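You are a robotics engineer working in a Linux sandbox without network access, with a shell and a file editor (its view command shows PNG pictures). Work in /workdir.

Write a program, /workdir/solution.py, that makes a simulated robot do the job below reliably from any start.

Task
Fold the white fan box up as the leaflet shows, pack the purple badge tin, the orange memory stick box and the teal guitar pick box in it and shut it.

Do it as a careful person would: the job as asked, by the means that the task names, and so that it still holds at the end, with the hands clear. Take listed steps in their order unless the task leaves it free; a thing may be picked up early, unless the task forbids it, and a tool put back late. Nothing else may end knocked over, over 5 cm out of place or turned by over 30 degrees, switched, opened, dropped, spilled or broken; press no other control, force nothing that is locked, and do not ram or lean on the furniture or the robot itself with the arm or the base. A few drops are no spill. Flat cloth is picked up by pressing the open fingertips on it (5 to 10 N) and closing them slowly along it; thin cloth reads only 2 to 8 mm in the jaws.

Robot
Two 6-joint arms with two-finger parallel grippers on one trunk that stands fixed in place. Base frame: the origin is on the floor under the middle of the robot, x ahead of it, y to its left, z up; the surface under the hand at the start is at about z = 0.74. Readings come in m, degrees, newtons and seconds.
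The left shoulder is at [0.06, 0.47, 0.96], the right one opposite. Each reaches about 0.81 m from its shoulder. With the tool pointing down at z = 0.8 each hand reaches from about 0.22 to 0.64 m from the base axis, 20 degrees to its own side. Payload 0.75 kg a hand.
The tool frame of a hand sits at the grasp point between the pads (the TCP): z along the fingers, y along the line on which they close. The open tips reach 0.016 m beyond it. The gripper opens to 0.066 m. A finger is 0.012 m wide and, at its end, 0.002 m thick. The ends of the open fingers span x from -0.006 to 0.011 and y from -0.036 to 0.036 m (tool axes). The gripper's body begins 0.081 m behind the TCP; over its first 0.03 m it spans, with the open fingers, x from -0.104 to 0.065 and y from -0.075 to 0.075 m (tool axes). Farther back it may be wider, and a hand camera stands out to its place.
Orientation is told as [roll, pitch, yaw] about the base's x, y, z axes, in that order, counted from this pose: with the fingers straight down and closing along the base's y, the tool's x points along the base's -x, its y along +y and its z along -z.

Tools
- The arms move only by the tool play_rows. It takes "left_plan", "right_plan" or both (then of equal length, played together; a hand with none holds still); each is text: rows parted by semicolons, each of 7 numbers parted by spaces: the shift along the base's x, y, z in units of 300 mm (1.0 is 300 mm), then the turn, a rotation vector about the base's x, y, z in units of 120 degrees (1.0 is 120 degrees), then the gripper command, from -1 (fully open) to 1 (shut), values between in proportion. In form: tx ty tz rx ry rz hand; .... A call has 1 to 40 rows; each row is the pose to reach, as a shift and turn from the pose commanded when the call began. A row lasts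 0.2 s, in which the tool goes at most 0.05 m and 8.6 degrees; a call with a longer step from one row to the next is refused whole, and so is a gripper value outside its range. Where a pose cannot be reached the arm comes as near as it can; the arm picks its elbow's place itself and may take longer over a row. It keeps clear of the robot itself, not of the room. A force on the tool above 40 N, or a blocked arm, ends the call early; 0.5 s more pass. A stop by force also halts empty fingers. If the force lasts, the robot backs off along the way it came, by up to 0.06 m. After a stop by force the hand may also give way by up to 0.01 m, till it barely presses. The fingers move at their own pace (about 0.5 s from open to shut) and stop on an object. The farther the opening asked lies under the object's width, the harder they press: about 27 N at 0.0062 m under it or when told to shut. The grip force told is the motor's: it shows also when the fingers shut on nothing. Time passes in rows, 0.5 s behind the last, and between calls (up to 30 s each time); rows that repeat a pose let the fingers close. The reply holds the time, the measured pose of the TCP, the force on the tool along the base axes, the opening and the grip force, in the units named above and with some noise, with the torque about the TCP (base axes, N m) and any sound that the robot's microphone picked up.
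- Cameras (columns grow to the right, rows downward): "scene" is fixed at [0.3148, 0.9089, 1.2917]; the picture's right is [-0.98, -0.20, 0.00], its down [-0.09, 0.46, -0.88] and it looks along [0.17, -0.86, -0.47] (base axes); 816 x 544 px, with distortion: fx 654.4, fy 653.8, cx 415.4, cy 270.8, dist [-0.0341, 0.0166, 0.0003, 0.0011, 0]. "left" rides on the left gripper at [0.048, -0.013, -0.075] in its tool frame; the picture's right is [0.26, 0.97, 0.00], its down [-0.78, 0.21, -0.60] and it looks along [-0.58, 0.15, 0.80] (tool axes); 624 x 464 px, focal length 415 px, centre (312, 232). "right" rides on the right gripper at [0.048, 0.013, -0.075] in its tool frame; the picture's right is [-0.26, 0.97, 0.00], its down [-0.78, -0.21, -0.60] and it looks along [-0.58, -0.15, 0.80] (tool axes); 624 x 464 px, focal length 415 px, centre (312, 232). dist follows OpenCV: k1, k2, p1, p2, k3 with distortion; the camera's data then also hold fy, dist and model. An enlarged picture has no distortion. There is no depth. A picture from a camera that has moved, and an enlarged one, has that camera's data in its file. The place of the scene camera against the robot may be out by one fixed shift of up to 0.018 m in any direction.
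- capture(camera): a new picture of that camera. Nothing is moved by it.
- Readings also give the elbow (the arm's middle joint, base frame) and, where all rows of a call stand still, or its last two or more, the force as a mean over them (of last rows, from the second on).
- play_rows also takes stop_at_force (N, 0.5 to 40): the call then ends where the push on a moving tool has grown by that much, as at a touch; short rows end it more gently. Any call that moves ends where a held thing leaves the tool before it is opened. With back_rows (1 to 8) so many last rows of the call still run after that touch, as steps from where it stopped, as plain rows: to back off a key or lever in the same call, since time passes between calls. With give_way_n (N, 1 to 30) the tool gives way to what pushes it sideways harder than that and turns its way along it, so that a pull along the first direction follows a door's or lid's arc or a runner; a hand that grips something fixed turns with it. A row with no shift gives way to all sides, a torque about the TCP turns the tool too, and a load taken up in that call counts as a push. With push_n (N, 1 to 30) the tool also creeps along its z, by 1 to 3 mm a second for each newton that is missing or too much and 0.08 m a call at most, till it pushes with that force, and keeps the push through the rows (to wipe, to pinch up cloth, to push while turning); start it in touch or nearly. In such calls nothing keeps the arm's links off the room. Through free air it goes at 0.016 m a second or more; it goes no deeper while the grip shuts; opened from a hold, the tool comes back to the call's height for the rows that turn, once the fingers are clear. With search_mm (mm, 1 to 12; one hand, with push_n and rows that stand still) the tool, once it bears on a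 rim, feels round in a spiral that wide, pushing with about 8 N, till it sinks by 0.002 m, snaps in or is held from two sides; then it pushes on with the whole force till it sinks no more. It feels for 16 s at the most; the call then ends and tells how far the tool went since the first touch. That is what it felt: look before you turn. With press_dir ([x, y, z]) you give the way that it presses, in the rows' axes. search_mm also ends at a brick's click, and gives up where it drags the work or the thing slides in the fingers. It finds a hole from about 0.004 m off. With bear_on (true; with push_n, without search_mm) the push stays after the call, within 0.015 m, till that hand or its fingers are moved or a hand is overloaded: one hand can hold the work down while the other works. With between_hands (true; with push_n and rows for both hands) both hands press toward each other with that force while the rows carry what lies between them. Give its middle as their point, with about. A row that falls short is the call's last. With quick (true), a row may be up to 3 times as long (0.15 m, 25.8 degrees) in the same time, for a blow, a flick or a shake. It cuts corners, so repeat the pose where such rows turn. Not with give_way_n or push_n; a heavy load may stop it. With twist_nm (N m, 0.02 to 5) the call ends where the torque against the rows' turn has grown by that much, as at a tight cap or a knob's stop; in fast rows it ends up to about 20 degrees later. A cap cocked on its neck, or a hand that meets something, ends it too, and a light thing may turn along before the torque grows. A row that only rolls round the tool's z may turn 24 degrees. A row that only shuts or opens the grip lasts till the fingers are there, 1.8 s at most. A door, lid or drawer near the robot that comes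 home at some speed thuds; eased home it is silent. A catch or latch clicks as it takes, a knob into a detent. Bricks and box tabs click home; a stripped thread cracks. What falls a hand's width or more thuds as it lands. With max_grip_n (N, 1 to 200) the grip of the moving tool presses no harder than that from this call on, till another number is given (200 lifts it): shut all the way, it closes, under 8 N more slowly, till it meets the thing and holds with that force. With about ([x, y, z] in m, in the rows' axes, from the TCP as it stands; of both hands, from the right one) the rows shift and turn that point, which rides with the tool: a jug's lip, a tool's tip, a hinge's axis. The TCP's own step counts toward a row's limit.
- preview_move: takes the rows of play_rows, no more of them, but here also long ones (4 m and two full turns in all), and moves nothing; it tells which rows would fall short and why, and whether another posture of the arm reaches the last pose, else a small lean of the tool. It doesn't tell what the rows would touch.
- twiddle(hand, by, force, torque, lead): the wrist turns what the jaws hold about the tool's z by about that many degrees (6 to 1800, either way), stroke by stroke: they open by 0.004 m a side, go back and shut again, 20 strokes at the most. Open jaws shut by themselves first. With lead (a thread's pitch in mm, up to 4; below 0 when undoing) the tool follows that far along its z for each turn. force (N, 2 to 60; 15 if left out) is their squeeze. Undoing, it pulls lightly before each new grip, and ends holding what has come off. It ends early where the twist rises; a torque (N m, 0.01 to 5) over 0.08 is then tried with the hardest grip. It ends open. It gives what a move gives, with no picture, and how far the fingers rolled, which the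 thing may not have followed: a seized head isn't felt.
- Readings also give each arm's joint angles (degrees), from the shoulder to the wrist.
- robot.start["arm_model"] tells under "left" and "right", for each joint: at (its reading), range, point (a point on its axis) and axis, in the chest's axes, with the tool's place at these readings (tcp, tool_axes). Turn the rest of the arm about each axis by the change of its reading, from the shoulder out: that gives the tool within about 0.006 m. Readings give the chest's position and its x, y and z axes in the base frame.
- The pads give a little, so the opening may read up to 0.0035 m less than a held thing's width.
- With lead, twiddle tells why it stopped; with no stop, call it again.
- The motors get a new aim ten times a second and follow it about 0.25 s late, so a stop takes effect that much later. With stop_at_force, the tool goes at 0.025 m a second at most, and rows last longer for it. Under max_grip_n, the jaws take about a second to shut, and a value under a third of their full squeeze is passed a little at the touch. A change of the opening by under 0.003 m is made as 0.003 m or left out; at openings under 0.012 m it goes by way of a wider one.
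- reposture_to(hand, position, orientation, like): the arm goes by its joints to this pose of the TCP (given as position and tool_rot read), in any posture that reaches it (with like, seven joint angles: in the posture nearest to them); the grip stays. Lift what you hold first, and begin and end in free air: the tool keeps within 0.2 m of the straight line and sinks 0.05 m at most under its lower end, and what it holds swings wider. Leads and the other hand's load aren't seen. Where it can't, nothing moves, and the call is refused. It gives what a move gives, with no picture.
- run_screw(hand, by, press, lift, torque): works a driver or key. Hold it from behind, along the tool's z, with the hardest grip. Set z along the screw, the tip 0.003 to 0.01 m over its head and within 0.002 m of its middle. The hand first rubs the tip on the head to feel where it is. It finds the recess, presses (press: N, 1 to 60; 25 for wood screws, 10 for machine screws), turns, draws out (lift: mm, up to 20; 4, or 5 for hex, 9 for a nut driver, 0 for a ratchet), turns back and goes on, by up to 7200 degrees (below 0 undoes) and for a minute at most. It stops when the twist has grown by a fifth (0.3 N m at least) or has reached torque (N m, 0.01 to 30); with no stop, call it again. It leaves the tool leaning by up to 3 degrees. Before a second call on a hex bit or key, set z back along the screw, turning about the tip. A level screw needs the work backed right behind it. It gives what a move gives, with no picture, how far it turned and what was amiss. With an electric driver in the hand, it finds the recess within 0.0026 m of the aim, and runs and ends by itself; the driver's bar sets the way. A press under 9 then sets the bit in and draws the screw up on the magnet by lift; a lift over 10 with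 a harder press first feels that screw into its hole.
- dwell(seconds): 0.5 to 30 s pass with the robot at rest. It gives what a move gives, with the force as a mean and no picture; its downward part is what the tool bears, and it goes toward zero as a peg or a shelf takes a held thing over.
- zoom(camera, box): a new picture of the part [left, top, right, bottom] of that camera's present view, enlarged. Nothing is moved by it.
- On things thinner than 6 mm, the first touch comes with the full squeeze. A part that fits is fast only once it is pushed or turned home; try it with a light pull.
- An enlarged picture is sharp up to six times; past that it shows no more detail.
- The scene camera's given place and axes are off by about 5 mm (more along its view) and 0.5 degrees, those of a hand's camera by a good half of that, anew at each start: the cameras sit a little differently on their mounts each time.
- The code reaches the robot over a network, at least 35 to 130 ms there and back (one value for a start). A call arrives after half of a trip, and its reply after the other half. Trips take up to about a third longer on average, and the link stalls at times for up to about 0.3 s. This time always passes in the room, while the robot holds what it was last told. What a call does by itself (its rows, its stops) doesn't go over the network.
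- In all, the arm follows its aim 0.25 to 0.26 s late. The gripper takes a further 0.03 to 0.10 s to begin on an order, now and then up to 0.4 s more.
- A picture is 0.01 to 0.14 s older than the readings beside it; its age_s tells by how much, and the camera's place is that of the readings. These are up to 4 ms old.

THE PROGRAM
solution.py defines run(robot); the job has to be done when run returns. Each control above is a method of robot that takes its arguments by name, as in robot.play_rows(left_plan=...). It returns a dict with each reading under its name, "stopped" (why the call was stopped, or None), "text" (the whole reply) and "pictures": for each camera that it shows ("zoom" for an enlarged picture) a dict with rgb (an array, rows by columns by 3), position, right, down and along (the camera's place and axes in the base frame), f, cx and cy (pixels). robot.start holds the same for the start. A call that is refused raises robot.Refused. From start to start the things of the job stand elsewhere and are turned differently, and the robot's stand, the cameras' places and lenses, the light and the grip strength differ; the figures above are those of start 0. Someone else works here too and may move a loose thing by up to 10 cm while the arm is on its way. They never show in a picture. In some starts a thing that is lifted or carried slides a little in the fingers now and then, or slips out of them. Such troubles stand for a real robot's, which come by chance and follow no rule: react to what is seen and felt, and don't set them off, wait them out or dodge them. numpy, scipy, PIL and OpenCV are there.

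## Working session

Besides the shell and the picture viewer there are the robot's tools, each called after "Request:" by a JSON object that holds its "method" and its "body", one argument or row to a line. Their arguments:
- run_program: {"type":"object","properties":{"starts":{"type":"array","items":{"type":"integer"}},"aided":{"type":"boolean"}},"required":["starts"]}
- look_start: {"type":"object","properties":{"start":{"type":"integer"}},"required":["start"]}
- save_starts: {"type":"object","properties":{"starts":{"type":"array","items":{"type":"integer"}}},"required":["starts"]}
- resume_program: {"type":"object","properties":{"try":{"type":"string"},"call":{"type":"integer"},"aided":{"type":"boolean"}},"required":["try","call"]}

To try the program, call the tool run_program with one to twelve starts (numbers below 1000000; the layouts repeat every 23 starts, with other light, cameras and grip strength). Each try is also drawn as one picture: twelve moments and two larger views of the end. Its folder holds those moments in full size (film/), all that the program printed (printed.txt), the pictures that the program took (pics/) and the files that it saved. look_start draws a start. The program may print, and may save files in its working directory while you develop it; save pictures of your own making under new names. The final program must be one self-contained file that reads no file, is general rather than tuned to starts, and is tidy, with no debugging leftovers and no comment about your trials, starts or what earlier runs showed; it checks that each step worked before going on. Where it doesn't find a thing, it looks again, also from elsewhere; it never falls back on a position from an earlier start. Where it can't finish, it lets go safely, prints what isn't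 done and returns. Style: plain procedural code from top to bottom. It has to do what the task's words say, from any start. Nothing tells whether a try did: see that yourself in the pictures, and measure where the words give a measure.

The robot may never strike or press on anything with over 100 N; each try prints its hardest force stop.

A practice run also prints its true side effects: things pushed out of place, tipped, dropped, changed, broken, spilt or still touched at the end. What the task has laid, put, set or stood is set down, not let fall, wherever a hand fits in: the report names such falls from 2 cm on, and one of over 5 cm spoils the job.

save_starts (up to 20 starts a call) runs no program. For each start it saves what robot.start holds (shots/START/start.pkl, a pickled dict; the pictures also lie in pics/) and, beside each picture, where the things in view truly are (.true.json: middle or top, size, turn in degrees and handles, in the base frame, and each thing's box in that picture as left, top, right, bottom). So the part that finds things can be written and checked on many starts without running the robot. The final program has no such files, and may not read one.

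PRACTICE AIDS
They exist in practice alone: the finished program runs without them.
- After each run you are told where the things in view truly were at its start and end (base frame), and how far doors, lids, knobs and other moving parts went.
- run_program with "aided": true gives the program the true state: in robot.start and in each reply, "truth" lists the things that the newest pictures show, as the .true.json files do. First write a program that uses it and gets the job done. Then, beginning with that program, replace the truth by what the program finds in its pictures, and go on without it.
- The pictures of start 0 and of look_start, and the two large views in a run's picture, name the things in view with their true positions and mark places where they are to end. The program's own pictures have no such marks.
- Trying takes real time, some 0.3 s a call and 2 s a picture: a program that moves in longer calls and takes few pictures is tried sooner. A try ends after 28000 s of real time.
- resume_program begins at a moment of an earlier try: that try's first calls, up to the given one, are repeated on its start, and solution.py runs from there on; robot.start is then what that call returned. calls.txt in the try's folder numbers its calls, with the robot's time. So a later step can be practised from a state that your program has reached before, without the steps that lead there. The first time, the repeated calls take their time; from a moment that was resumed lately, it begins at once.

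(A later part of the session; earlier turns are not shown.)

```bash
cd /workdir; cat src/d_fold.py
```

```text
# ---------------------------------------------------------------- folding

EDGES = {'sideL': ('sideL', -131.7, 0), 'sideR': ('sideR', 131.7, 0), 'wingL': ('wingL', -119.2, 0), 'wingR': ('wingR', 119.2, 0),
         'inner': ('inner', 0, -164.3), 'front': ('top', 0, -121), 'tuck': ('tuck', 0, 278.7)}
HELD_BY_FRONT = ('sideL', 'sideR', 'front_earL', 'front_earR')
ROLL_LINE = -.035  # where along the box the left hand rolls the front wall
LID_LINE = -.025  # where along the box both hands work on the lid


def crease_frame(name, along=0.0):
    """On the underside of the parent panel at a crease: x towards the flap, y along the crease, z to the inside."""
    parent, point, axis, _, _ = PANELS[name]
    y = -np.r_[axis, 0.0]
    place = np.r_[point, 0] / 1000 + np.abs(y) * along
    return BOX['pose'] @ panel_poses({**BOX['angles'], 'top': 0})[parent] @ pose(place, np.column_stack([np.cross(y, UP), y, UP]))


def across(x, z, lean, gap, side, finger=-1):
    """Tool pose in a crease frame, closing across the crease and leaning inwards, with the tip of the inner (-1)
    or outer (1) finger at x, z."""
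    closing = np.array([cos(lean), 0, sin(lean)])
    R = axes([sin(lean), 0, -cos(lean)], side * closing)
    return pose(np.array([x, 0, z]) - finger * closing * gap / 2 - R @ [.0025, 0, TIP], R)


def path(h, frame, steps):
    """A plan through (pose in the frame, opening) steps."""
    plan = []
    for T, gap in steps:
        plan += line(h, [frame @ T], gap, .012, 7.5, plan[-1][0] if plan else None)
    return plan


def follow(h, frame, steps, **options):
    return play({h: path(h, frame, steps)}, **options)


def flap_gap(angle, length, anchor, lean):
    """Opening at which the outer finger touches a flap at this angle while the inner tip stands on its anchor."""
    turn = angle - lean
    to_hinge = np.array([anchor, -THICK / 2])
    if turn > 90:
        return (THICK / 2 + to_hinge @ [sin(angle), -cos(angle)]) / sin(turn)
    edge = to_hinge + length * np.array([cos(angle), sin(angle)]) + THICK / 2 * np.array([sin(angle), -cos(angle)])
    return edge @ [cos(lean), sin(lean)] - .09 * max(edge @ [-sin(lean), cos(lean)], 0)


def pinch_plan(start, goal, length, anchor, most):
    """A list of (flap angle, lean, opening) for a pinch whose inner tip stands this far from the crease."""
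    first = -2.5 if start < 8 else 0
    angles = np.linspace(start, goal, int((goal - start) / 4) + 2)
    leans = np.linspace(first, most, 200)
    steps, lean = [], first
    for a in angles:
        # The edge keeps its place on the pad while it is lifted by friction; later it slides on the leaning finger.
        up_pad = length * sin(a - leans) - anchor * sin(leans)
        held = length * sin(start - first) - anchor * sin(first)
        lean = max(lean, leans[np.abs(up_pad - held).argmin()] if a < 90 else 0, most * np.clip((a - 70) / 45, -1, 1))
        if lean >= most and a - lean < 47 and steps and steps[-1][1] >= most:
            break
        gap = flap_gap(a, length, anchor, lean)
        if a - lean > 90 and (anchor * cos(lean) < length * cos(180 - a + lean) + .002 or anchor * sin(lean) / sin(a - lean) < .016):
            break
        steps.append((a, lean, gap))
    return [s for i, s in enumerate(steps) if s[0] < 30 or (len(steps) - i) % 2]


def flap(name):
    """How steep and how long a flap is, from its crease to the edge that the outer finger takes."""
    panel, u, v = EDGES[name]
    edge = apply(inv(crease_frame(name)) @ BOX['pose'] @ panel_poses(BOX['angles'])[panel], [u / 1000, v / 1000, THICK / 2])
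    return np.degrees(np.arctan2(edge[2] - THICK / 2, edge[0])), np.hypot(edge[2] - THICK / 2, edge[0])


def pinch_entry(name):
    """For a flap as it stands: its angle and length, the inner tip's distance from the crease, how much farther out the hand
    has to come down, and from which height."""
    start, length = flap(name)
    anchor = min(OPEN - .006 - length * cos(start), length - .003)
    if name != 'front':
        return start, length, anchor, .003, .02 + length * sin(start)
    x, z = roof_point(*(BOX['angles'][k] for k in ('front', 'top', 'inner')), .0433)
    return start, length, anchor, max(x + .009 - OPEN + anchor, .005), z + .02


def pinch(h, name, goal, along=0.0, most=38):
    """One fingertip holds the card down beside the crease, the other lifts the flap and bends it towards this angle."""
    start, length, anchor, wide, height = pinch_entry(name)
    steps = pinch_plan(start, goal, length, anchor, most)
    first, (_, lean, last) = steps[0][1], steps[-1]
    frame = crease_frame(name, along)
    i, q = choose(h, [[frame @ across(wide - anchor, z, a, g, side) for z, a, g in ((height, first, OPEN), (0, first, OPEN), (0, lean, last))]
                      for side in (1, -1)])
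    side = (1, -1)[i]
    travel(h, q, OPEN)
    refresh(h)
    start, length, anchor, wide, height = pinch_entry(name)
    steps = pinch_plan(start, goal, length, anchor, most)
    first, low = steps[0][1], .011 + max(wide - anchor, 0) * np.tan(np.radians(min(start, 45)))
    follow(h, crease_frame(name, along), [(across(wide - anchor, z, first, OPEN, side), OPEN) for z in (height - .01, low)]
           + [(across(-anchor, .01, first, OPEN, side), OPEN)])
    refresh(h)
    frame = crease_frame(name, along)
    tip = lambda: (0, -side * opening(h) / 2, TIP)  # DEV
    push = -(15 if start < 15 else 12 if start < 50 else 10) * UP - 3 * frame[:3, 0]
    follow(h, frame, [(across(-anchor, z, first - .5, OPEN, side), OPEN) for z in (.008, .004, THICK, THICK)], push=-8 * UP)
    deep = .011 if start < 50 else .006
    follow(h, frame, [(across(-anchor, THICK, first, steps[0][2], side), steps[0][2] - deep)] * 5,
           max_grip_n=10 if start < 50 else 30, push=push)
    felt = opening(h), STATE['reply'][h + '_grip_force']  # DEV
    if start < 50 and abs(opening(h) - steps[0][2]) < .007:
        anchor += opening(h) + .001 - steps[0][2]
        steps = pinch_plan(start, goal, length, anchor, most)
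    way = [(across(-anchor, THICK, lean, gap, side), gap - np.interp(lean, (10, 35), (deep, .007 if start < 8 else .0045)))
           for a, lean, gap in steps]
    done = follow(h, frame, way[1:] + way[-1:], push=push)
    say('%s %.0f>%.0f rm%.0f an%.0f (%.0f/%.0f)' % (SHORT[name], start, steps[-1][0], STATE['room'], anchor * 1000, felt[0] * 1000, felt[1]), h, tip())  # DEV
    here = inv(frame) @ tool(h)
    lean, x = np.degrees(np.arcsin(here[0, 2])), apply(here, [0, -side * opening(h) / 2, TIP])[0]
    _, eased, gap = next(s for s in steps if s[0] > .6 * (steps[-1][0] - 12) - 8 or s is steps[-1])
    eased, gap = min(eased, lean), max(gap + .002, opening(h))
    way = [(lean + (eased - lean) * t, opening(h) + (gap - opening(h)) * t) for t in np.r_[0, 0, np.linspace(0, 1, 8)]]
    follow(h, frame, [(across(x, THICK, a, g, side), g) for a, g in way], push=-4 * UP * done, despite='stopped')
    if name == 'front':
        follow(h, frame, [(across(x + dx, z, a, OPEN, side), OPEN) for dx, z, a in ((0, THICK, eased), (0, .014, 0), (.012, .02, 0), (.012, .085, 0))])
    else:
        move(h, [aim(h)] * 2 + [aim(h) @ pose([0, 0, -.012]), aim(h) @ pose([0, 0, -.06])], min(opening(h) + .008, OPEN))


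def tilt_for(h, point):
    """How far the fingers have to point away from the shoulder to reach a place on the table."""
    return np.interp(np.hypot(*(point - shoulder(h))[:2]), (.53, .62, .7), (0, 18, 40))


def reaching(h, point, tilt=None, spin=0):
    """Tool pose with the fingertips at a point, tilted so that they point away from the shoulder."""
    R = rot(UP, heading(point - shoulder(h))) @ rot([0, 1, 0], -(tilt_for(h, point) if tilt is None else tilt)) @ rot(UP, spin) @ DOWN
    return pose(point - R @ [.0025, 0, TIP], R)


def drag(h, spot):
    """Draw the flat blank along under the fingertips until the middle of its floor is at this spot."""
    way = [reaching(h, p + THICK * UP) for p in np.linspace(BOX['pose'][:3, 3], spot, 4)]
    _, q = choose(h, [[lifted(way[0], .05)] + way])
    travel(h, q, 0)
    move(h, [lifted(way[0], .012), lifted(way[0], .003)], step=.015)
    move(h, way[:1] * 3 + way + way[-1:], step=.015, push=-7 * UP + 3 * unit(spot - BOX['pose'][:3, 3]))
    let_go(h)
    BOX['pose'] = pose(spot, BOX['pose'][:3, :3])


def nudged(turn):
    """Where the flat blank gets to when it is turned by a push on a wing."""
    return BOX['pose'] @ turn_about([0, -.105, 0], UP, turn)


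def nudge(h, turn, height):
    """Turn the flat blank by pushing a wing's edge with the pad of one finger, this far clear of the table.
    False if the fingertip caught on the table."""
    s = np.sign(turn)

    def at(angle, side):
        edge = nudged(angle) @ pose([s * .1192, .19, height], rot(UP, 90 - 90 * s))
        tilt = tilt_for(h, edge[:3, 3]) * edge[:3, 1] @ unit(edge[:3, 3] - shoulder(h))
        return edge @ pose([0, 0, .004 * abs(sin(tilt))], rot([1, 0, 0], tilt)) @ across(0, 0, -8, OPEN, side, 1)
    angles = np.linspace(-3 * s, turn, 8)
    i, q = choose(h, [[lifted(at(angles[0], side), .06)] + [at(a, side) for a in angles] for side in (1, -1)])
    travel(h, q, OPEN)
    refresh(h)
    way = [at(a, (1, -1)[i]) for a in angles]
    move(h, [lifted(way[0], .012), lifted(way[0], .004)] + way[:1] * 2, step=.012)
    free = move(h, way + way[-1:], step=.008, stop_at_force=24)
    say('nudge', h)  # DEV
    move(h, [aim(h) @ pose([0, (1, -1)[i] * .004, -.008]), lifted(aim(h), .06)])
    BOX['pose'] = nudged(turn * free)
    return free


def carry(h, goal):
    """Take the box by a side wall and slide it to this pose."""
    start = BOX['pose']
    grips = [pose([s * .0865, 0, .023 + TIP], rot(UP, spin) @ DOWN) for s in (-1, 1) for spin in (90, -90)]
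    i, q = choose(h, [[lifted(start @ G, .05)] + [between(start, goal, t) @ G for t in np.linspace(0, 1, 5)] for G in grips])
    travel(h, q, .04)
    refresh(h)
    start, G = BOX['pose'], grips[i]
    out = pose([np.sign(G[0, 3]) * .006, 0, 0])
    move(h, [start @ out @ G], .032, step=.015)
    move(h, [start @ G] * 4, 0, max_grip_n=25)
    say('wall', h)  # DEV
    move(h, [between(start, goal, t) @ G for t in np.linspace(0, 1, 5)[1:]], step=.015, turn=5)
    move(h, [goal @ out @ G] * 2, .028)
    move(h, [lifted(aim(h), .06)])
    BOX['pose'] = goal
    say('carried rm%.0f' % STATE['room'], h)  # DEV


def hold(h, u, v, tilt, spin=0, newtons=10):
    """Press the card on the table with the fingertips, and keep pressing."""
    T = reaching(h, apply(BOX['pose'], [u, v, THICK]), tilt, spin)
    _, q = choose(h, [[lifted(T, .04), T]])
    travel(h, q, .03)
    move(h, [lifted(T, .008), T], step=.01)
    move(h, [T] * 4, push=-newtons * UP)
    say('hold rm%.0f' % STATE['room'], h)  # DEV


def let_go(h):
    move(h, [aim(h)] * 2 + [lifted(aim(h), .05)])


def fold_ear(h, name, goal):
    """Take an ear between the fingers and turn it about its crease."""
    parent, point, _, outline, _ = PANELS[name]
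    right, back = np.sign(outline[0][0]), np.sign(point[1])

    def at(angle, side, up=0.0):
        ear = BOX['pose'] @ panel_poses({**BOX['angles'], parent: 86, name: angle})[name]
        R = axes([-right, 0, 0], [0, 0, side])
        return ear @ pose(np.array([right * (.114 + up), point[1] / 1000 + back * .036, THICK / 2]) - R @ [.0025, 0, TIP], R)
    start = BOX['angles'][name]
    angles = np.linspace(start, goal, int((goal - start) / 10) + 2)
    i, q = choose(h, [[at(start, side, .04)] + [at(a, side) for a in angles] for side in (1, -1)])
    side = (1, -1)[i]
    travel(h, q, .03, .06)
    refresh(h)
    move(h, [at(start, side)], step=.012)
    move(h, [at(start, side)] * 3, 0, max_grip_n=200)
    move(h, [at(a, side) for a in angles] + [at(goal, side)], turn=8)
    rest = .6 * (goal - 12)
    move(h, [at(a, side) for a in np.linspace(goal, rest, 6)], turn=8)
    move(h, [at(rest, side)] * 2 + [at(rest, side, .04)], .016)


def roof_point(front, top, inner, down):
    """In the front crease's frame: a point on the outside of the inner wall, this far from its crease."""
    def way(a):
        return np.array([cos(a), sin(a)])
    return (np.array([0, THICK / 2]) + .045 * way(front) + .007 * way(front + top) + down * way(front + top + inner)
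            + THICK / 2 * way(front + top + inner - 90))


def roll_plan():
    """Two lists of (inner tip's x, z, lean, opening) in the front crease's frame. The inner fingertip pushes the wall up by
    the inner wall's root; then, with the outer finger backing the wall, it folds the inner wall over and slides down inside."""
    rest = np.array([BOX['angles'][k] for k in ('front', 'top', 'inner')])
    upright = np.array([89, rest[1] + 7, rest[2] + 7])
    tips = [roof_point(*(rest + (upright - rest) * [t, t ** .3, t ** .3]), .007) for t in np.linspace(0, 1, 8)]
    raising = [(x, z, -40, .023) for x, z in [tips[0] + [.01, .01]] + tips]
    rolling = [(x, z, lean, (THICK / 2 + .001 - x) / cos(lean)) for x, z, lean in (
        (-.0135, .048, -39), (-.0145, .045, -37), (-.0155, .041, -32), (-.017, .036, -24), (-.0185, .03, -14), (-.02, .024, -4), (-.021, .018, 5))]
    return raising, rolling


def roll_front():
    """Roll the front wall over with the left hand, which ends with the double wall clamped between its fingers.
    False if it does not."""
    h, raising, rolling = 'left', *roll_plan()
    x, z, lean, gap = raising[0]
    frame = crease_frame('front', ROLL_LINE)
    _, q = choose(h, [[frame @ across(x + .015, z + .04, lean, gap, 1)] + [frame @ across(*s, 1) for s in (raising + rolling)[::2]]])
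    travel(h, q, gap)
    refresh(h)
    frame = crease_frame('front', ROLL_LINE)
    tip = lambda: (0, -opening(h) / 2, TIP)  # DEV
    raising, rolling = ([(across(*s, 1), s[3]) for s in steps] for steps in roll_plan())
    follow(h, frame, raising[:1], max_grip_n=200)
    for steps, inwards, down in ((raising[1:], 2, 2), (rolling[:3], 1, 6), (rolling[3:], 1, 2)):
        done = follow(h, frame, steps, push=-inwards * frame[:3, 0] - down * UP)
        say('roll rm%.0f' % STATE['room'], h, tip())  # DEV
        if not done:
            return False
    follow(h, frame, [(across(.002, .02, 2, max(gap, .01), 1, 1), gap) for gap in np.r_[np.linspace(.022, .006, 8), 0, 0]])
    say('shut', h, tip())  # DEV
    BOX['angles'].update(dict.fromkeys(HELD_BY_FRONT, 89), front=90, top=60, inner=120)
    return .005 < opening(h) < .013


def haul(goals):
    """Slide the box, which the left hand holds, through these poses."""
    BOX['pose'] = BOX['pose'] @ pose([0, apply(inv(BOX['pose']) @ tool('left'), TIP * UP)[1] + .066, 0])
    held = inv(BOX['pose']) @ aim('left')
    way = [BOX['pose']] + goals
    move('left', [between(A, B, t) @ held for A, B in zip(way, way[1:]) for t in np.linspace(0, 1, 5)[1:]], step=.015, turn=5)
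    BOX['pose'] = pose((tool('left')[:3, 3] - aim('left')[:3, 3]) * [1, 1, 0]) @ goals[-1]
    say('hauled', 'left')  # DEV


def unclamp():
    move('left', [aim('left')] * 3, .03)
    move('left', [aim('left')] * 2 + [lifted(aim('left'), .08)], .06)


def seat_tabs():
    """The right hand presses on top of the double wall while the left eases and tightens its clamp, till the tabs
    click into their slots. False if they do not."""
    def at(z, spin):
        point = apply(BOX['pose'], [.06, -.064, z])
        return reaching('right', point, tilt_for('right', point) + 3, spin)
    i, q = choose('right', [[at(.11, spin), at(.045, spin)] for spin in (90, -90)])
    spin = (90, -90)[i]
    travel('right', q, OPEN)
    with suppress(Moved):
        refresh('right', .3)
    move('right', [at(z, spin) for z in (.1, .1, .1, .062, .056, .053)], 0, step=.012)
    move('right', [at(.051, spin)] * 4, push=-6 * UP)
    move('right', [at(.0485, spin)] * 4, push=-17 * UP)
    say('top rm%.0f gap %.0f' % (STATE['room'], 1000 * body_gap(joints('left'), joints('right'))), 'right')  # DEV
    height, seated = tool('right')[2, 3], False
    for _ in range(6):
        last = seated
        for gap in (.013, 0):
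            grip('left', gap)
            seated |= 'click' in STATE['reply']['text'] or height - tool('right')[2, 3] > .002
            print('%.1f' % (1000 * (height - tool('right')[2, 3])), end=' ')  # DEV
        if last:
            break
    say('seated %s' % seated, 'right')  # DEV
    let_go('right')
    return seated


def bend_strip(h, anchor=.003):
    """Crease the narrow strip between front wall and inner wall: one fingertip stands in its crease, the other turns it up."""
    reach, height = roof_point(0, BOX['angles']['top'], BOX['angles']['inner'], .0433) - [.045, 0]
    wide = min(reach + anchor + .012, OPEN)
    frame = crease_frame('top')
    i, q = choose(h, [[frame @ across(-anchor, z, lean, gap, side) for z, lean, gap in ((height + .015, 0, wide), (0, 0, wide), (0, 45, .003))]
                      for side in (1, -1)])
    side = (1, -1)[i]
    tip = lambda: (0, -side * opening(h) / 2, TIP)  # DEV
    travel(h, q, wide)
    refresh(h)
    follow(h, crease_frame('top'), [(across(-anchor - .002, .01, 0, wide, side), wide)])
    refresh(h)
    frame = crease_frame('top')
    push = -13 * UP - 5 * frame[:3, 0]
    follow(h, frame, [(across(-anchor, z, 0, wide, side), wide) for z in (.008, .004, THICK, THICK)], push=-8 * UP)
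    follow(h, frame, [(across(-anchor, THICK, 0, gap, side), gap - .003) for gap in np.r_[np.linspace(wide, .012, 12), .012]], push=push, max_grip_n=18)
    for leans in ((0, 5, 10), (15, 20, 25, 30), (35, 40, 45, 45)):
        follow(h, frame, [(across(-anchor, THICK, lean, np.interp(lean, (0, 45), (.011, .005)), side), 0) for lean in leans], push=push,
               max_grip_n=18 if leans[0] < 10 else 200)
    say('strip rm%.0f' % STATE['room'], h, tip())  # DEV
    easing = (45, .008), (45, .008), (38, .014), (30, .02), (20, .026), (10, .032), (5, .036)
    follow(h, frame, [(across(-anchor - .001, THICK, lean, gap, side), gap) for lean, gap in easing], push=-4 * UP, despite='stopped')
    move(h, [aim(h)] * 2 + [aim(h) @ pose([0, 0, -.07])])


def from_front(x, z, gap=0):
    """In the back crease's frame: the right hand's pose with its upper fingertip at x, z, and its opening."""
    return across(x, z, 38, gap, -1, 1), gap


def steady():
    """Hold the box with the right hand: one fingertip on top of the front wall, the other before it.
    Returns how the box as the right hand sees it is shifted from where the left hand sees it."""
    way = [from_front(-.1335, z, .008) for z in (.1, .058, .053, .049)]
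    _, q = choose('right', [[crease_frame('back', LID_LINE) @ T for T, _ in way]])
    travel('right', q, OPEN)
    known = BOX['pose']
    refresh('right', .3)
    frame, shift = crease_frame('back', LID_LINE), BOX['pose'] @ inv(known)
    BOX['pose'] = known
    follow('right', frame, way[:1] * 3 + way[1:])
    follow('right', frame, way[-1:] * 4, push=-8 * UP + .5 * frame[:3, 0])
    say('steady rm%.0f' % STATE['room'], 'right')  # DEV
    return shift


def lift_poses(goal, side, up=0.0):
    bent = BOX['angles']['tuck']
    tuck = BOX['pose'] @ panel_poses({**BOX['angles'], 'back': goal * .6, 'lid': goal * .4, 'tuck': bent - goal * .15})['tuck']
    return tuck @ pose([.04, .262 + up, THICK / 2], axes([0, -1, 0], [0, 0, side])) @ pose([-.0025, 0, -TIP])


def lift_lid(goal=88):
    """Take the lid up by its tuck, so that it stays raised and a finger gets behind it."""
    h, at = 'left', lift_poses
    angles = np.linspace(BOX['angles']['back'] + BOX['angles']['lid'], goal, 8)
    i, q = choose(h, [[at(angles[0], side, .04)] + [at(a, side) for a in angles] for side in (1, -1)])
    side = (1, -1)[i]
    travel(h, q, .03, .07)
    refresh(h)
    move(h, [at(angles[0], side)], step=.012)
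    move(h, [at(angles[0], side)] * 3, 0, max_grip_n=200)
    move(h, [at(a, side) for a in angles] + [at(goal, side)], step=.02)
    say('lifted rm%.0f gap %.0f' % (STATE['room'], 1000 * body_gap(joints('left'), joints('right'))), h)  # DEV
    rest = .6 * (goal - 24)
    move(h, [at(a, side) for a in np.linspace(goal, rest, 5)], step=.02)
    move(h, [at(rest, side)] * 2 + [at(rest, side, .04)], .024)
    BOX['angles'].update(back=.6 * rest, lid=.4 * rest)


def on_lid(back, lid, down, tuck=None):
    """In the back crease's frame: a point on the outside of the lid, or of the tuck, this far from the crease between them."""
    def way(a):
        return np.array([cos(a), sin(a)])
    corner = np.array([0, THICK / 2]) + .0452 * way(back) + .1281 * way(back + lid)
    slope = back + lid + (tuck or 0)
    return corner + (down if tuck else -down) * way(slope) + THICK / 2 * way(slope - 90)


def from_behind(lid, side, clear=0.0):
    """The left hand's pose and opening with one fingertip on the lid and the other behind the upright back wall."""
    x, z = on_lid(90, lid, .074)
    return across(x, z, -np.degrees(np.arccos((THICK / 2 + clear - x) / .062)), .062, side), .062


def raising_plan(side):
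    """The upper fingertip gets under the lid's end, pushes the lid upright, slides down it and presses the back wall home."""
    tips = []
    for back, lid in np.linspace((BOX['angles']['back'], BOX['angles']['lid']), (66, 24), 5):
        steep = max(back + lid, 60)
        tips.append(on_lid(back, lid, 0) - .02 * np.array([cos(steep), sin(steep)]))
    tips = [tips[0] + [.04, .007], tips[0] + [.008, -.006]] + tips + [on_lid(68, 24, .05), on_lid(70, 25, .074), on_lid(80, 35, .074)]
    return [(across(*tip, -55, .062, side), .062) for tip in tips] + [from_behind(lid, side, .005) for lid in (44, 50)]


def insist(h, push):
    """Press harder, until the hand is as low as it is meant to be. Returns the push that this takes."""
    for _ in range(4):
        high = tool(h)[2, 3] - aim(h)[2, 3]
        if high < .0012 or push[2] < -12:
            break
        push = push - 600 * min(high, .005) * UP
        move(h, [aim(h)] * 3, push=push)
    return push


def shut_lid(shift):
    """The left hand folds the lid over and backs the rear wall; the right turns the tuck in and guides it behind the front wall."""
    frame = crease_frame('back', LID_LINE)
    back, front_frame = frame[:3, 0], shift @ frame
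    i, q = choose('left', [[frame @ T for T, _ in raising_plan(side) + [from_behind(90, side)]] for side in (1, -1)])
    side = (1, -1)[i]
    tip = lambda: (0, -side * opening('left') / 2, TIP)  # DEV
    travel('left', ik('left', lifted(fk('left', q), .06), q), .062, .16)
    follow('left', frame, raising_plan(side), max_grip_n=200)
    say('lid rm%.0f side %d' % (STATE['room'], side), 'left', tip())  # DEV
    follow('right', front_frame, [from_front(*p) for p in (
        (-.1335, .05, .016), (-.1335, .053, .016), (-.136, .062, .016), (-.14, .064, .016), (-.163, .062, .016), (-.163, .06, .016),
        (-.163, .055, 0), (-.162, .04, 0), (-.16, .037, 0), (-.145, .036, 0))])
    say('off', 'right')  # DEV
    push = -2 * UP - back
    follow('left', frame, [from_behind(lid, side, clear) for lid, clear in ((55, .004), (60, .002), (63, 0), (63, 0))], push=push)
    push = insist('left', push)
    say('lid %.1f' % push[2], 'left', tip())  # DEV
    bent = BOX['angles']['tuck']
    x, z = on_lid(90, 63, .023, bent)
    follow('right', front_frame, [from_front(*p) for p in ((-.162, .045), (x - .03, z), (x - .01, z + .01))])
    say('at tuck', 'right')  # DEV
    follow('right', front_frame, [from_front(*on_lid(90, 63, .023, a)) for a in np.linspace(bent, 108, 7)], push=2 * back)
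    say('turned', 'right')  # DEV
    lids = np.r_[np.linspace(63, 79, 8), 79]
    tips = [on_lid(90, lid, np.interp(lid, (75, 79), (.023, .016)), np.interp(lid, (70, 79), (108, 102))) for lid in lids]
    play({'left': path('left', frame, [from_behind(lid, side) for lid in lids]),
          'right': path('right', front_frame, [from_front(*p) for p in tips])}, push={'left': push, 'right': 3 * back})
    push = insist('left', push)
    say('in', 'right'); say('%.1f' % push[2], 'left', tip())  # DEV
    follow('right', front_frame, [from_front(*p) for p in ((-.13, .057), (-.147, .063), (-.16, .1))])
    say('out', 'left', tip())  # DEV
    follow('left', frame, [from_behind(lid, side, .003) for lid in (82, 85, 87, 87)], push=-2 * UP, stop_at_force=18)
    say('down', 'left', tip())  # DEV
    follow('left', frame, [(pose([x, 0, z]) @ from_behind(87, side)[0], .062) for x, z in ((.003, .004), (.01, .015), (.01, .08))])
    BOX['angles'].update(back=89, lid=87, tuck=92)


def press_lid():
    """Press the lid home near its front edge."""
    def at(z, spin):
        return BOX['pose'] @ pose([0, -.04, z + TIP], rot(UP, spin) @ DOWN)
    spins = (0, 180)
    i, q = choose('left', [[at(.1, spin), at(.047, spin)] for spin in spins])
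    travel('left', q, .05)
    move('left', [at(z, spins[i]) for z in (.07, .05, .048, .048)], step=.006, push=-5 * UP, stop_at_force=22)
    say('pressed', 'left')  # DEV
    let_go('left')
```

```bash
cd /workdir; cat src/f_job.py; cat src/z_dev.py; cat dev/m1.py dev/m2.py dev/build.py dev/final.py dev/lib.py dev/ov.py dev/t1.py
```

```text
# ---------------------------------------------------------------- the job

FOR_SIDES, FOR_FRONT, FOR_WINGS, FOR_LID = (.41, .343, -110), (.40, .39, 170), (.35, .365, -110), (.385, .185, -18)
TO_TABS = (.40, .38, -150), (.40, .37, -110), (.395, .225, -90)


def angle(*names):
    return sum(BOX['angles'][name] for name in names)


def do(step, *args, **options):
    """Do a step; if the box turns out to lie elsewhere, find it and begin the step again."""
    for _ in range(4):
        try:
            result = step(*args, **options)
            BOX['confirmed'] = False
            return result
        except Moved:
            print('MOVED')  # DEV
            before = BOX['pose']
            survey(*BOX.get('last survey', ()))
            BOX['confirmed'] = apart(before, BOX['pose'])[0] < .008
    raise Stuck('the box keeps moving')


def lay_out():
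    """Bring the flat blank to where its sides are folded. While it is turned, the wing that is pushed stays well on the table."""
    def to_turn():
        return (FOR_SIDES[2] - heading(BOX['pose'][:, 0]) + 180) % 360 - 180
    height = .0025
    for _ in range(24):
        before = to_turn()
        turn = np.clip(before, -45, 45) * (abs(before) > 4)
        spot = place(*FOR_SIDES)[:3, 3] + BOX['pose'][:3, 3] - nudged(turn)[:3, 3]
        spot[0] = max(spot[0], .33 - BOX['pose'][0, :2] @ [np.sign(turn) * .135, .18])
        if np.linalg.norm(spot - BOX['pose'][:3, 3]) > (.025 if turn else .012):
            drag('left', spot)
            survey()
        elif turn:
            free = do(nudge, 'left', turn, height)
            survey()
            height += .0009 if not free else -.0007 if (before - to_turn()) / turn < .4 else 0
        else:
            return
        say('brought %.1f' % (height * 1000))  # DEV
    raise Stuck('the flat box does not move')


def bring(station, within=.014):
    """Carry the box to where the next folds are made."""
    goal = place(*station)
    for _ in range(6):
        distance, turn = apart(BOX['pose'], goal)
        if distance < within and turn < 350 * within:
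            return
        if ARM['right']['push'].any() or lowest('right', ARM['right']['q']) < .05:
            let_go('right')
            park('right')
        do(carry, 'left', between(BOX['pose'], goal, min(1, 100 / max(turn, 1))))
        survey()
        say('brought')  # DEV
    raise Stuck('the box does not move')


def keep_hold():
    """See that the right hand holds the lid down on the table."""
    if ARM['right'].get('lost') or not ARM['right']['push'].any() or force('right')[2] < 6:
        let_go('right')
        hold('right', 0, .255, 35, 90)


def stand_up(name, enough, least, along=0.0):
    """Pinch a side wall or a wing again and again, until it stays upright."""
    u = EDGES[name][1] / 2000
    for _ in range(9):
        before = angle(name)
        if before > enough:
            break
        do(pinch, 'left', name, 165 if along == 0 else 170, along, 42 if before > 50 and along == 0 else 38)
        survey([(name, before - 5, min(before + 55, 105))], u, along)
    if angle(name) < least:
        raise Stuck('a side wall or a wing does not stay up')


def raise_sides():
    lay_out()
    for name in ('sideL', 'sideR'):
        stand_up(name, 83, 77)


def fold_ears():
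    bring(FOR_FRONT)
    survey([(name, -25, 15) for name in PANELS if 'ear' in name])
    do(calibrate, 'right', (.1, .24), 7)
    for name in ('back_earL', 'back_earR', 'front_earL', 'front_earR'):
        for _ in range(3):
            if angle(name) > 74:
                break
            keep_hold()
            do(fold_ear, 'left', name, 165)
            survey([(name, angle(name) - 5, 100)], *np.sign(PANELS[name][3][0]) * .04)
        if angle(name) < 68:
            raise Stuck('an ear does not stay in')


def crease_front():
    """Bend the three creases of the front wall beforehand, so that it rolls over where it should."""
    for _ in range(5):
        if angle('top', 'inner') > 42:
            break
        keep_hold()
        do(pinch, 'left', 'inner', 88)
        survey([('inner', angle('inner') - 5, 70)], v=-.1)
        BOX['angles'].update(top=.22 * angle('top', 'inner'), inner=.78 * angle('top', 'inner'))
    keep_hold()
    do(bend_strip, 'left')
    BOX['angles']['inner'] = 45
    survey([('top', 10, 50)], v=-.1)
    for _ in range(5):
        if angle('front') > 33:
            break
        keep_hold()
        do(pinch, 'left', 'front', 76)
        survey([('front', angle('front') - 5, 60)], v=-.08)


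def fold_front():
    """Roll the front wall over the ears and press its tabs home. It springs open again if they have not caught."""
    for _ in range(4):
        bring(FOR_FRONT, .025)
        keep_hold()
        seated = False
        if do(roll_front):
            let_go('right')
            park('right')
            haul([place(*station) for station in TO_TABS])
            seated = seat_tabs()
            park('right')
            haul([place(*FOR_WINGS)])
        unclamp()
        if seated:
            BOX['angles'].update(front=90, top=87, inner=93)
            survey()
            return
        BOX['angles'].update(dict.fromkeys(HELD_BY_FRONT, 85), top=37, inner=70)
        survey([('front', 42, 62)])
    raise Stuck('the front wall does not stay rolled')


def pack(name):
    """The left hand sets a good in the box. If it cannot take it from straight above, it is first brought nearer."""
    T = None
    for _ in range(10):
        T = find_good(name, T)
        if is_packed(name, T):
            return
        bring(FOR_WINGS)
        plan = plan_packing(name, T)
        h, G, goal = ('left', *plan) if plan else plan_relay(name, T, free_spot())
        taken = take(h, name, T, G)
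        if taken is None:
            continue
        go_over(h, BOX['pose'] @ goal if plan else goal)
        try:
            if plan:
                refresh(h, .3)
                goal = BOX['pose'] @ goal
            set_down(h, goal)
            T = goal @ inv(G)
        except Moved:
            go_over(h, taken)
            set_down(h, taken)
            survey()
    raise Stuck('the %s does not get into the box' % name)


def fold_wings():
    make_way('left')
    bring(FOR_WINGS)
    for name in ('wingL', 'wingR'):
        stand_up(name, 87, 80, .18)


def fold_tuck():
    bring(FOR_LID)
    for _ in range(7):
        before = angle('tuck')
        if before > 56:
            break
        do(pinch, 'left', 'tuck', 85 if before < 38 else 104, most=30 if before < 38 else 34)
        survey([('tuck', before - 5, 80)], v=.2)
    if angle('tuck') < 45:
        raise Stuck('the tuck does not stay bent')


def raise_lid():
    do(lift_lid)
    views = survey([('back', angle('back'), angle('back'))], v=.1)
    likeliest(views, [dict(back=b, lid=l) for b in range(9, 40, 3) for l in range(2, 27, 3)])


def is_shut():
    """Look at the lid: it lies on the box, or it has sprung up again."""
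    park('right')
    lying = [dict(back=b, lid=l, tuck=180 - l) for b in (89, 85) for l in range(90, 74, -3)]
    sprung = [dict(back=b, lid=l, tuck=t) for b in range(41, 60, 3) for l in range(32, 51, 3) for t in (15, 40, 65)]
    likeliest(survey([('back', 89, 89)]), lying + sprung)
    return angle('back', 'lid') > 150


def shut():
    for _ in range(3):
        shift = do(steady)
        if angle('back', 'lid') < 10:
            raise_lid()
        STATE['shift'] = shift; save('sL')  # DEV
        shut_lid(shift)
        if is_shut():
            press_lid()
            if is_shut() and angle('back', 'lid') > 173:
                return
            break
    raise Stuck('the lid is not shut')


def get_ready():
    for h in HANDS:
        resync(h)
        park(h)
    for _ in range(3):
        find_blank()
        with suppress(Moved):
            calibrate('left', (-.08, .12))
            park('left')
            calibrate_scene()
            return
    raise Stuck('the box is not seen clearly')


def pack_goods():
    for name in GOODS:
        pack(name)


def stand_clear():
    """Let go of everything and take both hands out of the way."""
    for h in HANDS:
        with suppress(Stuck, STATE['robot'].Refused):
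            move(h, [aim(h)] * 3, min(opening(h) + .012, OPEN))
            move(h, [lifted(aim(h), .05)])
        with suppress(Stuck, STATE['robot'].Refused):
            park(h)


STEPS = [get_ready, raise_sides, fold_ears, crease_front, fold_front, pack_goods, fold_wings, fold_tuck, shut]


def job(robot, first=0):
    for i, step in enumerate(STEPS):
        if i < first:  # DEV
            continue  # DEV
        try:
            step()
            say('== ' + step.__name__); save('t%d' % (i + 1))  # DEV
        except (Stuck, Moved, robot.Refused) as why:
            print('Stopped: %s. Not done: %s.' % (why, ', '.join(s.__name__.replace('_', ' ') for s in STEPS[i:])))
            import traceback, sys; traceback.print_exc(file=sys.stdout); save('tX')  # DEV
            break
    else:
        print('The box is folded, packed and shut.')
    stand_clear()


import pickle,re
np.set_printoptions(precision=2,suppress=True,linewidth=200)
VIEWS=[];LOG=[];LAST={};CALLS=[]
def save_log():pickle.dump((LOG,ARM),open('log.pkl','wb'));pickle.dump(CALLS,open('calls.pkl','wb'))
NAMES={'left side':'sideL','right side':'sideR','left front ear':'front_earL','right front ear':'front_earR','left back ear':'back_earL','right back ear':'back_earR','front wall':'front','wall top':'top','inner wall':'inner','back wall':'back','lid':'lid','left lid wing':'wingL','right lid wing':'wingR'}
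SHORT={'sideL':'sL','sideR':'sR','front_earL':'feL','front_earR':'feR','back_earL':'beL','back_earR':'beR','front':'F','top':'T','inner':'I','back':'B','lid':'Lid','wingL':'wL','wingR':'wR','tuck':'tk'}
def true_state(tr=None):
    tr=tr or STATE['reply'].get('truth') or [];B=None;a={};tilt=0
    for t in tr:
        if t['name']=='white fan box':B=pose(t['centre'][:2]+[t['centre'][2]-.0015],rot(UP,t['yaw']));tilt=t['tilt']
        elif 'now' in t and t['name'].startswith('white fan box'):a[NAMES.get(t['name'][14:],'tuck')]=t['now']
    return B,a,tilt
def fmt(a):return ' '.join('%s=%.0f'%(SHORT[k],a[k]) for k in SHORT if k in a)
def yaw_of(B):return np.degrees(np.arctan2(B[1,0],B[0,0]))
def say(tag='',h=None,off=(0,0,TIP)):
    B,a,tilt=true_state();r=STATE['reply']
    s='%s t%.0f'%(tag,r['time_s'])
    if B is not None and not h:s+=' box %.0f %.0f %.0f%s %s'%(B[0,3]*1000,B[1,3]*1000,yaw_of(B),' tilt %s'%tilt if tilt else '',fmt({k:x for k,x in a.items() if abs(x-LAST.get(k,0))>1.1}));LAST.update({k:x for k,x in a.items() if abs(x-LAST.get(k,0))>1.1})
    if h:s+=' '+fmt({k:x for k,x in a.items() if abs(x-BOX['angles'].get(k,0))>4 and (k in('back','lid','tuck') or BOX['angles']['tuck']<5)})
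    if h and B is not None:s+=' @%s'%(apply(inv(BOX['pose']),B[:3,3])[:2]*1000).round()
    if h:s+=' | tip %s err %s F %s gap %.0f/%.0fN'%((apply(inv(BOX['pose'])@tool(h),off)*1000).round(),(inv(BOX['pose'])[:3,:3]@(apply(tool(h),off)-apply(aim(h),off))*1000).round(),(BOX['pose'][:3,:3].T@force(h)).round(0),opening(h)*1000,r[h+'_grip_force'])
    s=re.sub(r'\[ +','[',re.sub(r'\. *','  ',s) if 0 else re.sub(r' +',' ',re.sub(r'\.(?!\d)','',s)))
    print(s)
def ncall():return STATE['robot']._n-1+STATE.get('n0',0)
def save(name='state'):
    STATE['nsaved']=ncall()
    STATE['scene']={**STATE['scene'],'rgb':np.zeros(STATE['scene']['rgb'].shape,'u1')}
    pickle.dump((ARM,BOX,SEEN,{k:v for k,v in STATE.items() if k not in('robot','reply')}),open(name+'.pkl','wb'))
    print('SAVED',name,'call',ncall())
def save_views():
    pickle.dump((VIEWS,ARM,SEEN,BOX),open('views.pkl','wb'))
def keep_view(w):
    VIEWS.append(({k:v for k,v in w.items() if k not in('channels','rgb')}|{'hidden':cv2.imencode('.png',w['hidden'].astype('u1'))[1],'call':(ncall(),STATE['robot']._n-1),'seen':dict(SEEN)},dict(BOX['angles']),BOX['pose'],STATE['reply'].get('truth')))
def load(robot,blob):
    import base64,zlib
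    a,b,s,st=pickle.loads(zlib.decompress(base64.b64decode(blob)))
    for h in HANDS:ARM[h].update(a[h])
    for h in HANDS:ARM[h].setdefault('push',np.zeros(3));ARM[h].setdefault('load',[])
    BOX.update(b);SEEN.update(s);STATE.update(st);STATE.update(robot=robot,reply=robot.start,n0=st.get('nsaved',38))
def overlay(view,name=None):
    C=inv(BOX['pose'])@view_pose(view);im=view['rgb'][...,::-1].copy();im[view['hidden']>0]//=2
    sm,n,kind=visible_edges(view,C,BOX['angles'],SAMPLES);px,_=project(view,C,model_points(sm,BOX['angles']))
    for p,k in zip(px,kind):cv2.circle(im,tuple((p*16).astype(int)),18,(0,0,255) if k else (255,255,0),-1,cv2.LINE_AA,4)
    if name:cv2.imwrite('o_%03d_%s.png'%(ncall(),name),im)
    return im
def snap(r=.2,v=0):return look_from_afar(apply(BOX['pose'],[0,v,.04]),r)
def compare(tag,names=()):
    B,a,tilt=true_state();s=tag+' '+fmt({k:BOX['angles'][k] for k in names})
    if B is not None:
        e=inv(B)@BOX['pose'];s+=' |pe %.0f %.0f %.1f'%(e[0,3]*1000,e[1,3]*1000,yaw_of(e))
        bad={k:x for k,x in a.items() if abs(x-BOX['angles'][k])>2.5}
        if bad:s+=' TRUE '+' '.join('%s=%.0f(%.0f)'%(SHORT[k],x,BOX['angles'][k]) for k,x in bad.items())
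    print(s)
def run(robot):
    if BLOB:load(robot,BLOB)
    else:set_up(robot)
    import sys,traceback
    out=sys.stdout;sys.stdout=open('log.txt','w',buffering=1)
    try:main(robot)
    except Exception:traceback.print_exc(file=sys.stdout)
    finally:
        save();save_views();save_log();sys.stdout.close();sys.stdout=out
        L=open('log.txt').read().split('\n')[:-2]
        print('\n'.join(l[:170] for l in (L[-STATE['tail']:] if STATE.get('tail') else [l for l in L if l.startswith(('Stopped','The box is'))] or L[-6:])))

def body_gap(ql,qr,gl=.03,gr=.03):
    from scipy.spatial import cKDTree
    def cloud(h,q,g):
        out=[];rng=np.random.default_rng(0)
        for b in arm_bodies(h,q,g):
            i=rng.integers(0,len(b),(600,3));w=rng.dirichlet([.4]*3,600);out.append(np.vstack([b,(b[i]*w[...,None]).sum(1)]))
        return np.vstack(out)
    return cKDTree(cloud('left',ql,gl)).query(cloud('right',qr,gr))[0].min()

def rewind(n,hs=('left',)):
    STATE['n0']=n
    for h in hs:ARM[h].update(q=joints(h),sent=read_pose(h),lost=True,push=np.zeros(3),gap=opening(h))
def trace(tag,h,side,names=('front','top','inner'),frame=None):
    B,a,tilt=true_state();F=frame if frame is not None else crease_frame('front')
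    p=apply(inv(F)@tool(h),[0,-side*opening(h)/2,TIP])*1000;f=F[:3,:3].T@force(h)
    print(tag,' '.join('%s=%.0f'%(SHORT[k],a[k]) for k in names if k in a),'tip %.1f %.1f lean %.0f gap %.1f/%.0f F %.0f %.0f'%(p[0],p[2],np.degrees(np.arcsin((inv(F)@tool(h))[0,2])),opening(h)*1000,STATE['reply'][h+'_grip_force'],f[0],f[2]))
def good_error(name,T):
    t=[t for t in STATE['reply'].get('truth') or [] if t['name'].endswith(name)]
    print(name[:5],(T[:3,3]*1000).round(),*([((T[:2,3]-t[0]['centre'][:2])*1000).round(),'%.0f'%((yaw_of(T)-t[0]['yaw']+90)%180-90)] if t else []))
def main(robot):
    job(robot)
def main(robot):
    lay_out()
    stand_up('sideL',78,0)
import sys,glob,base64,zlib
# build.py experiment.py [state.pkl]
s=''.join(open(f).read() for f in sorted(glob.glob('/workdir/src/*.py')))
if len(sys.argv)>2:s+='\nBLOB=%r\n'%base64.b64encode(zlib.compress(open(glob.glob(sys.argv[2])[0],'rb').read()))
else:s+='\nBLOB=None\n'
s+=open(sys.argv[1]).read()
compile(s,'solution.py','exec');open('/workdir/solution.py','w').write(s)
import glob,re,sys
s=''.join(open(f).read() for f in sorted(glob.glob('/workdir/src/[a-y]*.py')))
out=[]
for l in s.split('\n'):
    if l.endswith('# DEV'):continue
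    if l.endswith('  # DEV+'):l=re.sub(r'^(\s*)[\w, ]+ = ',r'\1',l[:-8])
    out.append(l)
s='\n'.join(out).replace('def job(robot, first=0):\n','def run(robot):\n    set_up(robot)\n').rstrip('\n')+'\n'
s=re.sub(r'\n{4,}','\n\n\n',s)
compile(s,'solution.py','exec');open(sys.argv[1] if len(sys.argv)>1 else '/workdir/solution.py','w').write(s)
import glob,sys,json,os
exec(''.join(open(f).read() for f in sorted(glob.glob('/workdir/src/*.py'))))
class Lazy(dict):
    def __missing__(s,k):
        if k=='rgb':s[k]=cv2.imread(s['file'])[...,::-1].copy()
        elif k=='hidden':s[k]=cv2.imdecode(s['hid'],0).astype('f4')
        else:raise KeyError(k)
        return s[k]
def full(w):
    w=Lazy(w);w['rgb'];w['hidden'];return dict(w)
def load_views(run):
    p=glob.glob('/workdir/runs/%s_*/views.pkl'%run)[0] if '/' not in run else run
    v,a,s,b=pickle.load(open(p,'rb'))
    for h in HANDS:ARM[h].update(a[h])
    SEEN.update(s);BOX.update(b);out=[]
    for w,*rest in v:
        w=Lazy(w)
        if 'call' in w:
            w['hid']=w.pop('hidden')
            w['file']=next(f for f in [os.path.dirname(p)+'/pics/%03d_%s.png'%(n,'zoom' if w['camera']=='scene' else w['camera']) for n in w['call']] if os.path.exists(f))
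        else:w['hidden']=w['hidden'].astype('f4')
        out.append((w,*rest))
    return out
exec(open('/workdir/dev/lib.py').read())
# ov.py runs/xxx_startN i,j,k [cols width] : overlays of the believed model
V=load_views(sys.argv[1].rstrip('/')+'/views.pkl');ims=[]
w=int(sys.argv[4]) if len(sys.argv)>4 else 520;cols=int(sys.argv[3]) if len(sys.argv)>3 else 3
for i in map(int,sys.argv[2].split(',')):
    v,a,b,t=V[i];nxt=V[min((i%len(V))+2,len(V)-1)];BOX.update(pose=nxt[2],angles=nxt[1]) if len(sys.argv)>5 else BOX.update(pose=b,angles=a)
    im=overlay(v);im=cv2.resize(im,(w,int(w*.74)),interpolation=cv2.INTER_AREA);cv2.putText(im,'%d %s'%(i,v['camera']),(4,14),0,.5,(0,255,255),1);ims.append(im)
while len(ims)%cols:ims.append(ims[0]*0)
cv2.imwrite('/workdir/dev/v.png',np.vstack([np.hstack(ims[i:i+cols]) for i in range(0,len(ims),cols)]));print(len(V))
exec(open('/workdir/dev/lib.py').read())
import time
for run,i,names in (('090_start3',-14,['sideR']),('090_start2',-19,['top']),('090_start3',-4,[])):
    V=load_views('runs/%s/views.pkl'%run)
    (v0,a,b,t),(v1,_,_,_)=V[i],V[i+1];BOX.update(pose=b,angles=a);STATE['reply']={'truth':V[i+2][3] or t}
    views=[dict(full(v0),slack=2,trim=np.eye(4)),dict(full(v1),slack=5,trim=np.eye(4))]
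    for s,turn in ((None,0),(0,48),(1,48),(1,180)):
        t0=time.time();sh,m,vs=match(views,s,turn,names);B=true_state()[0];e=inv(B)@m['pose']
        print(run,s,turn,'%.2f'%sh,(e[:2,3]*1000).round(),'%.1f'%yaw_of(e),'%.1fs'%(time.time()-t0))
```

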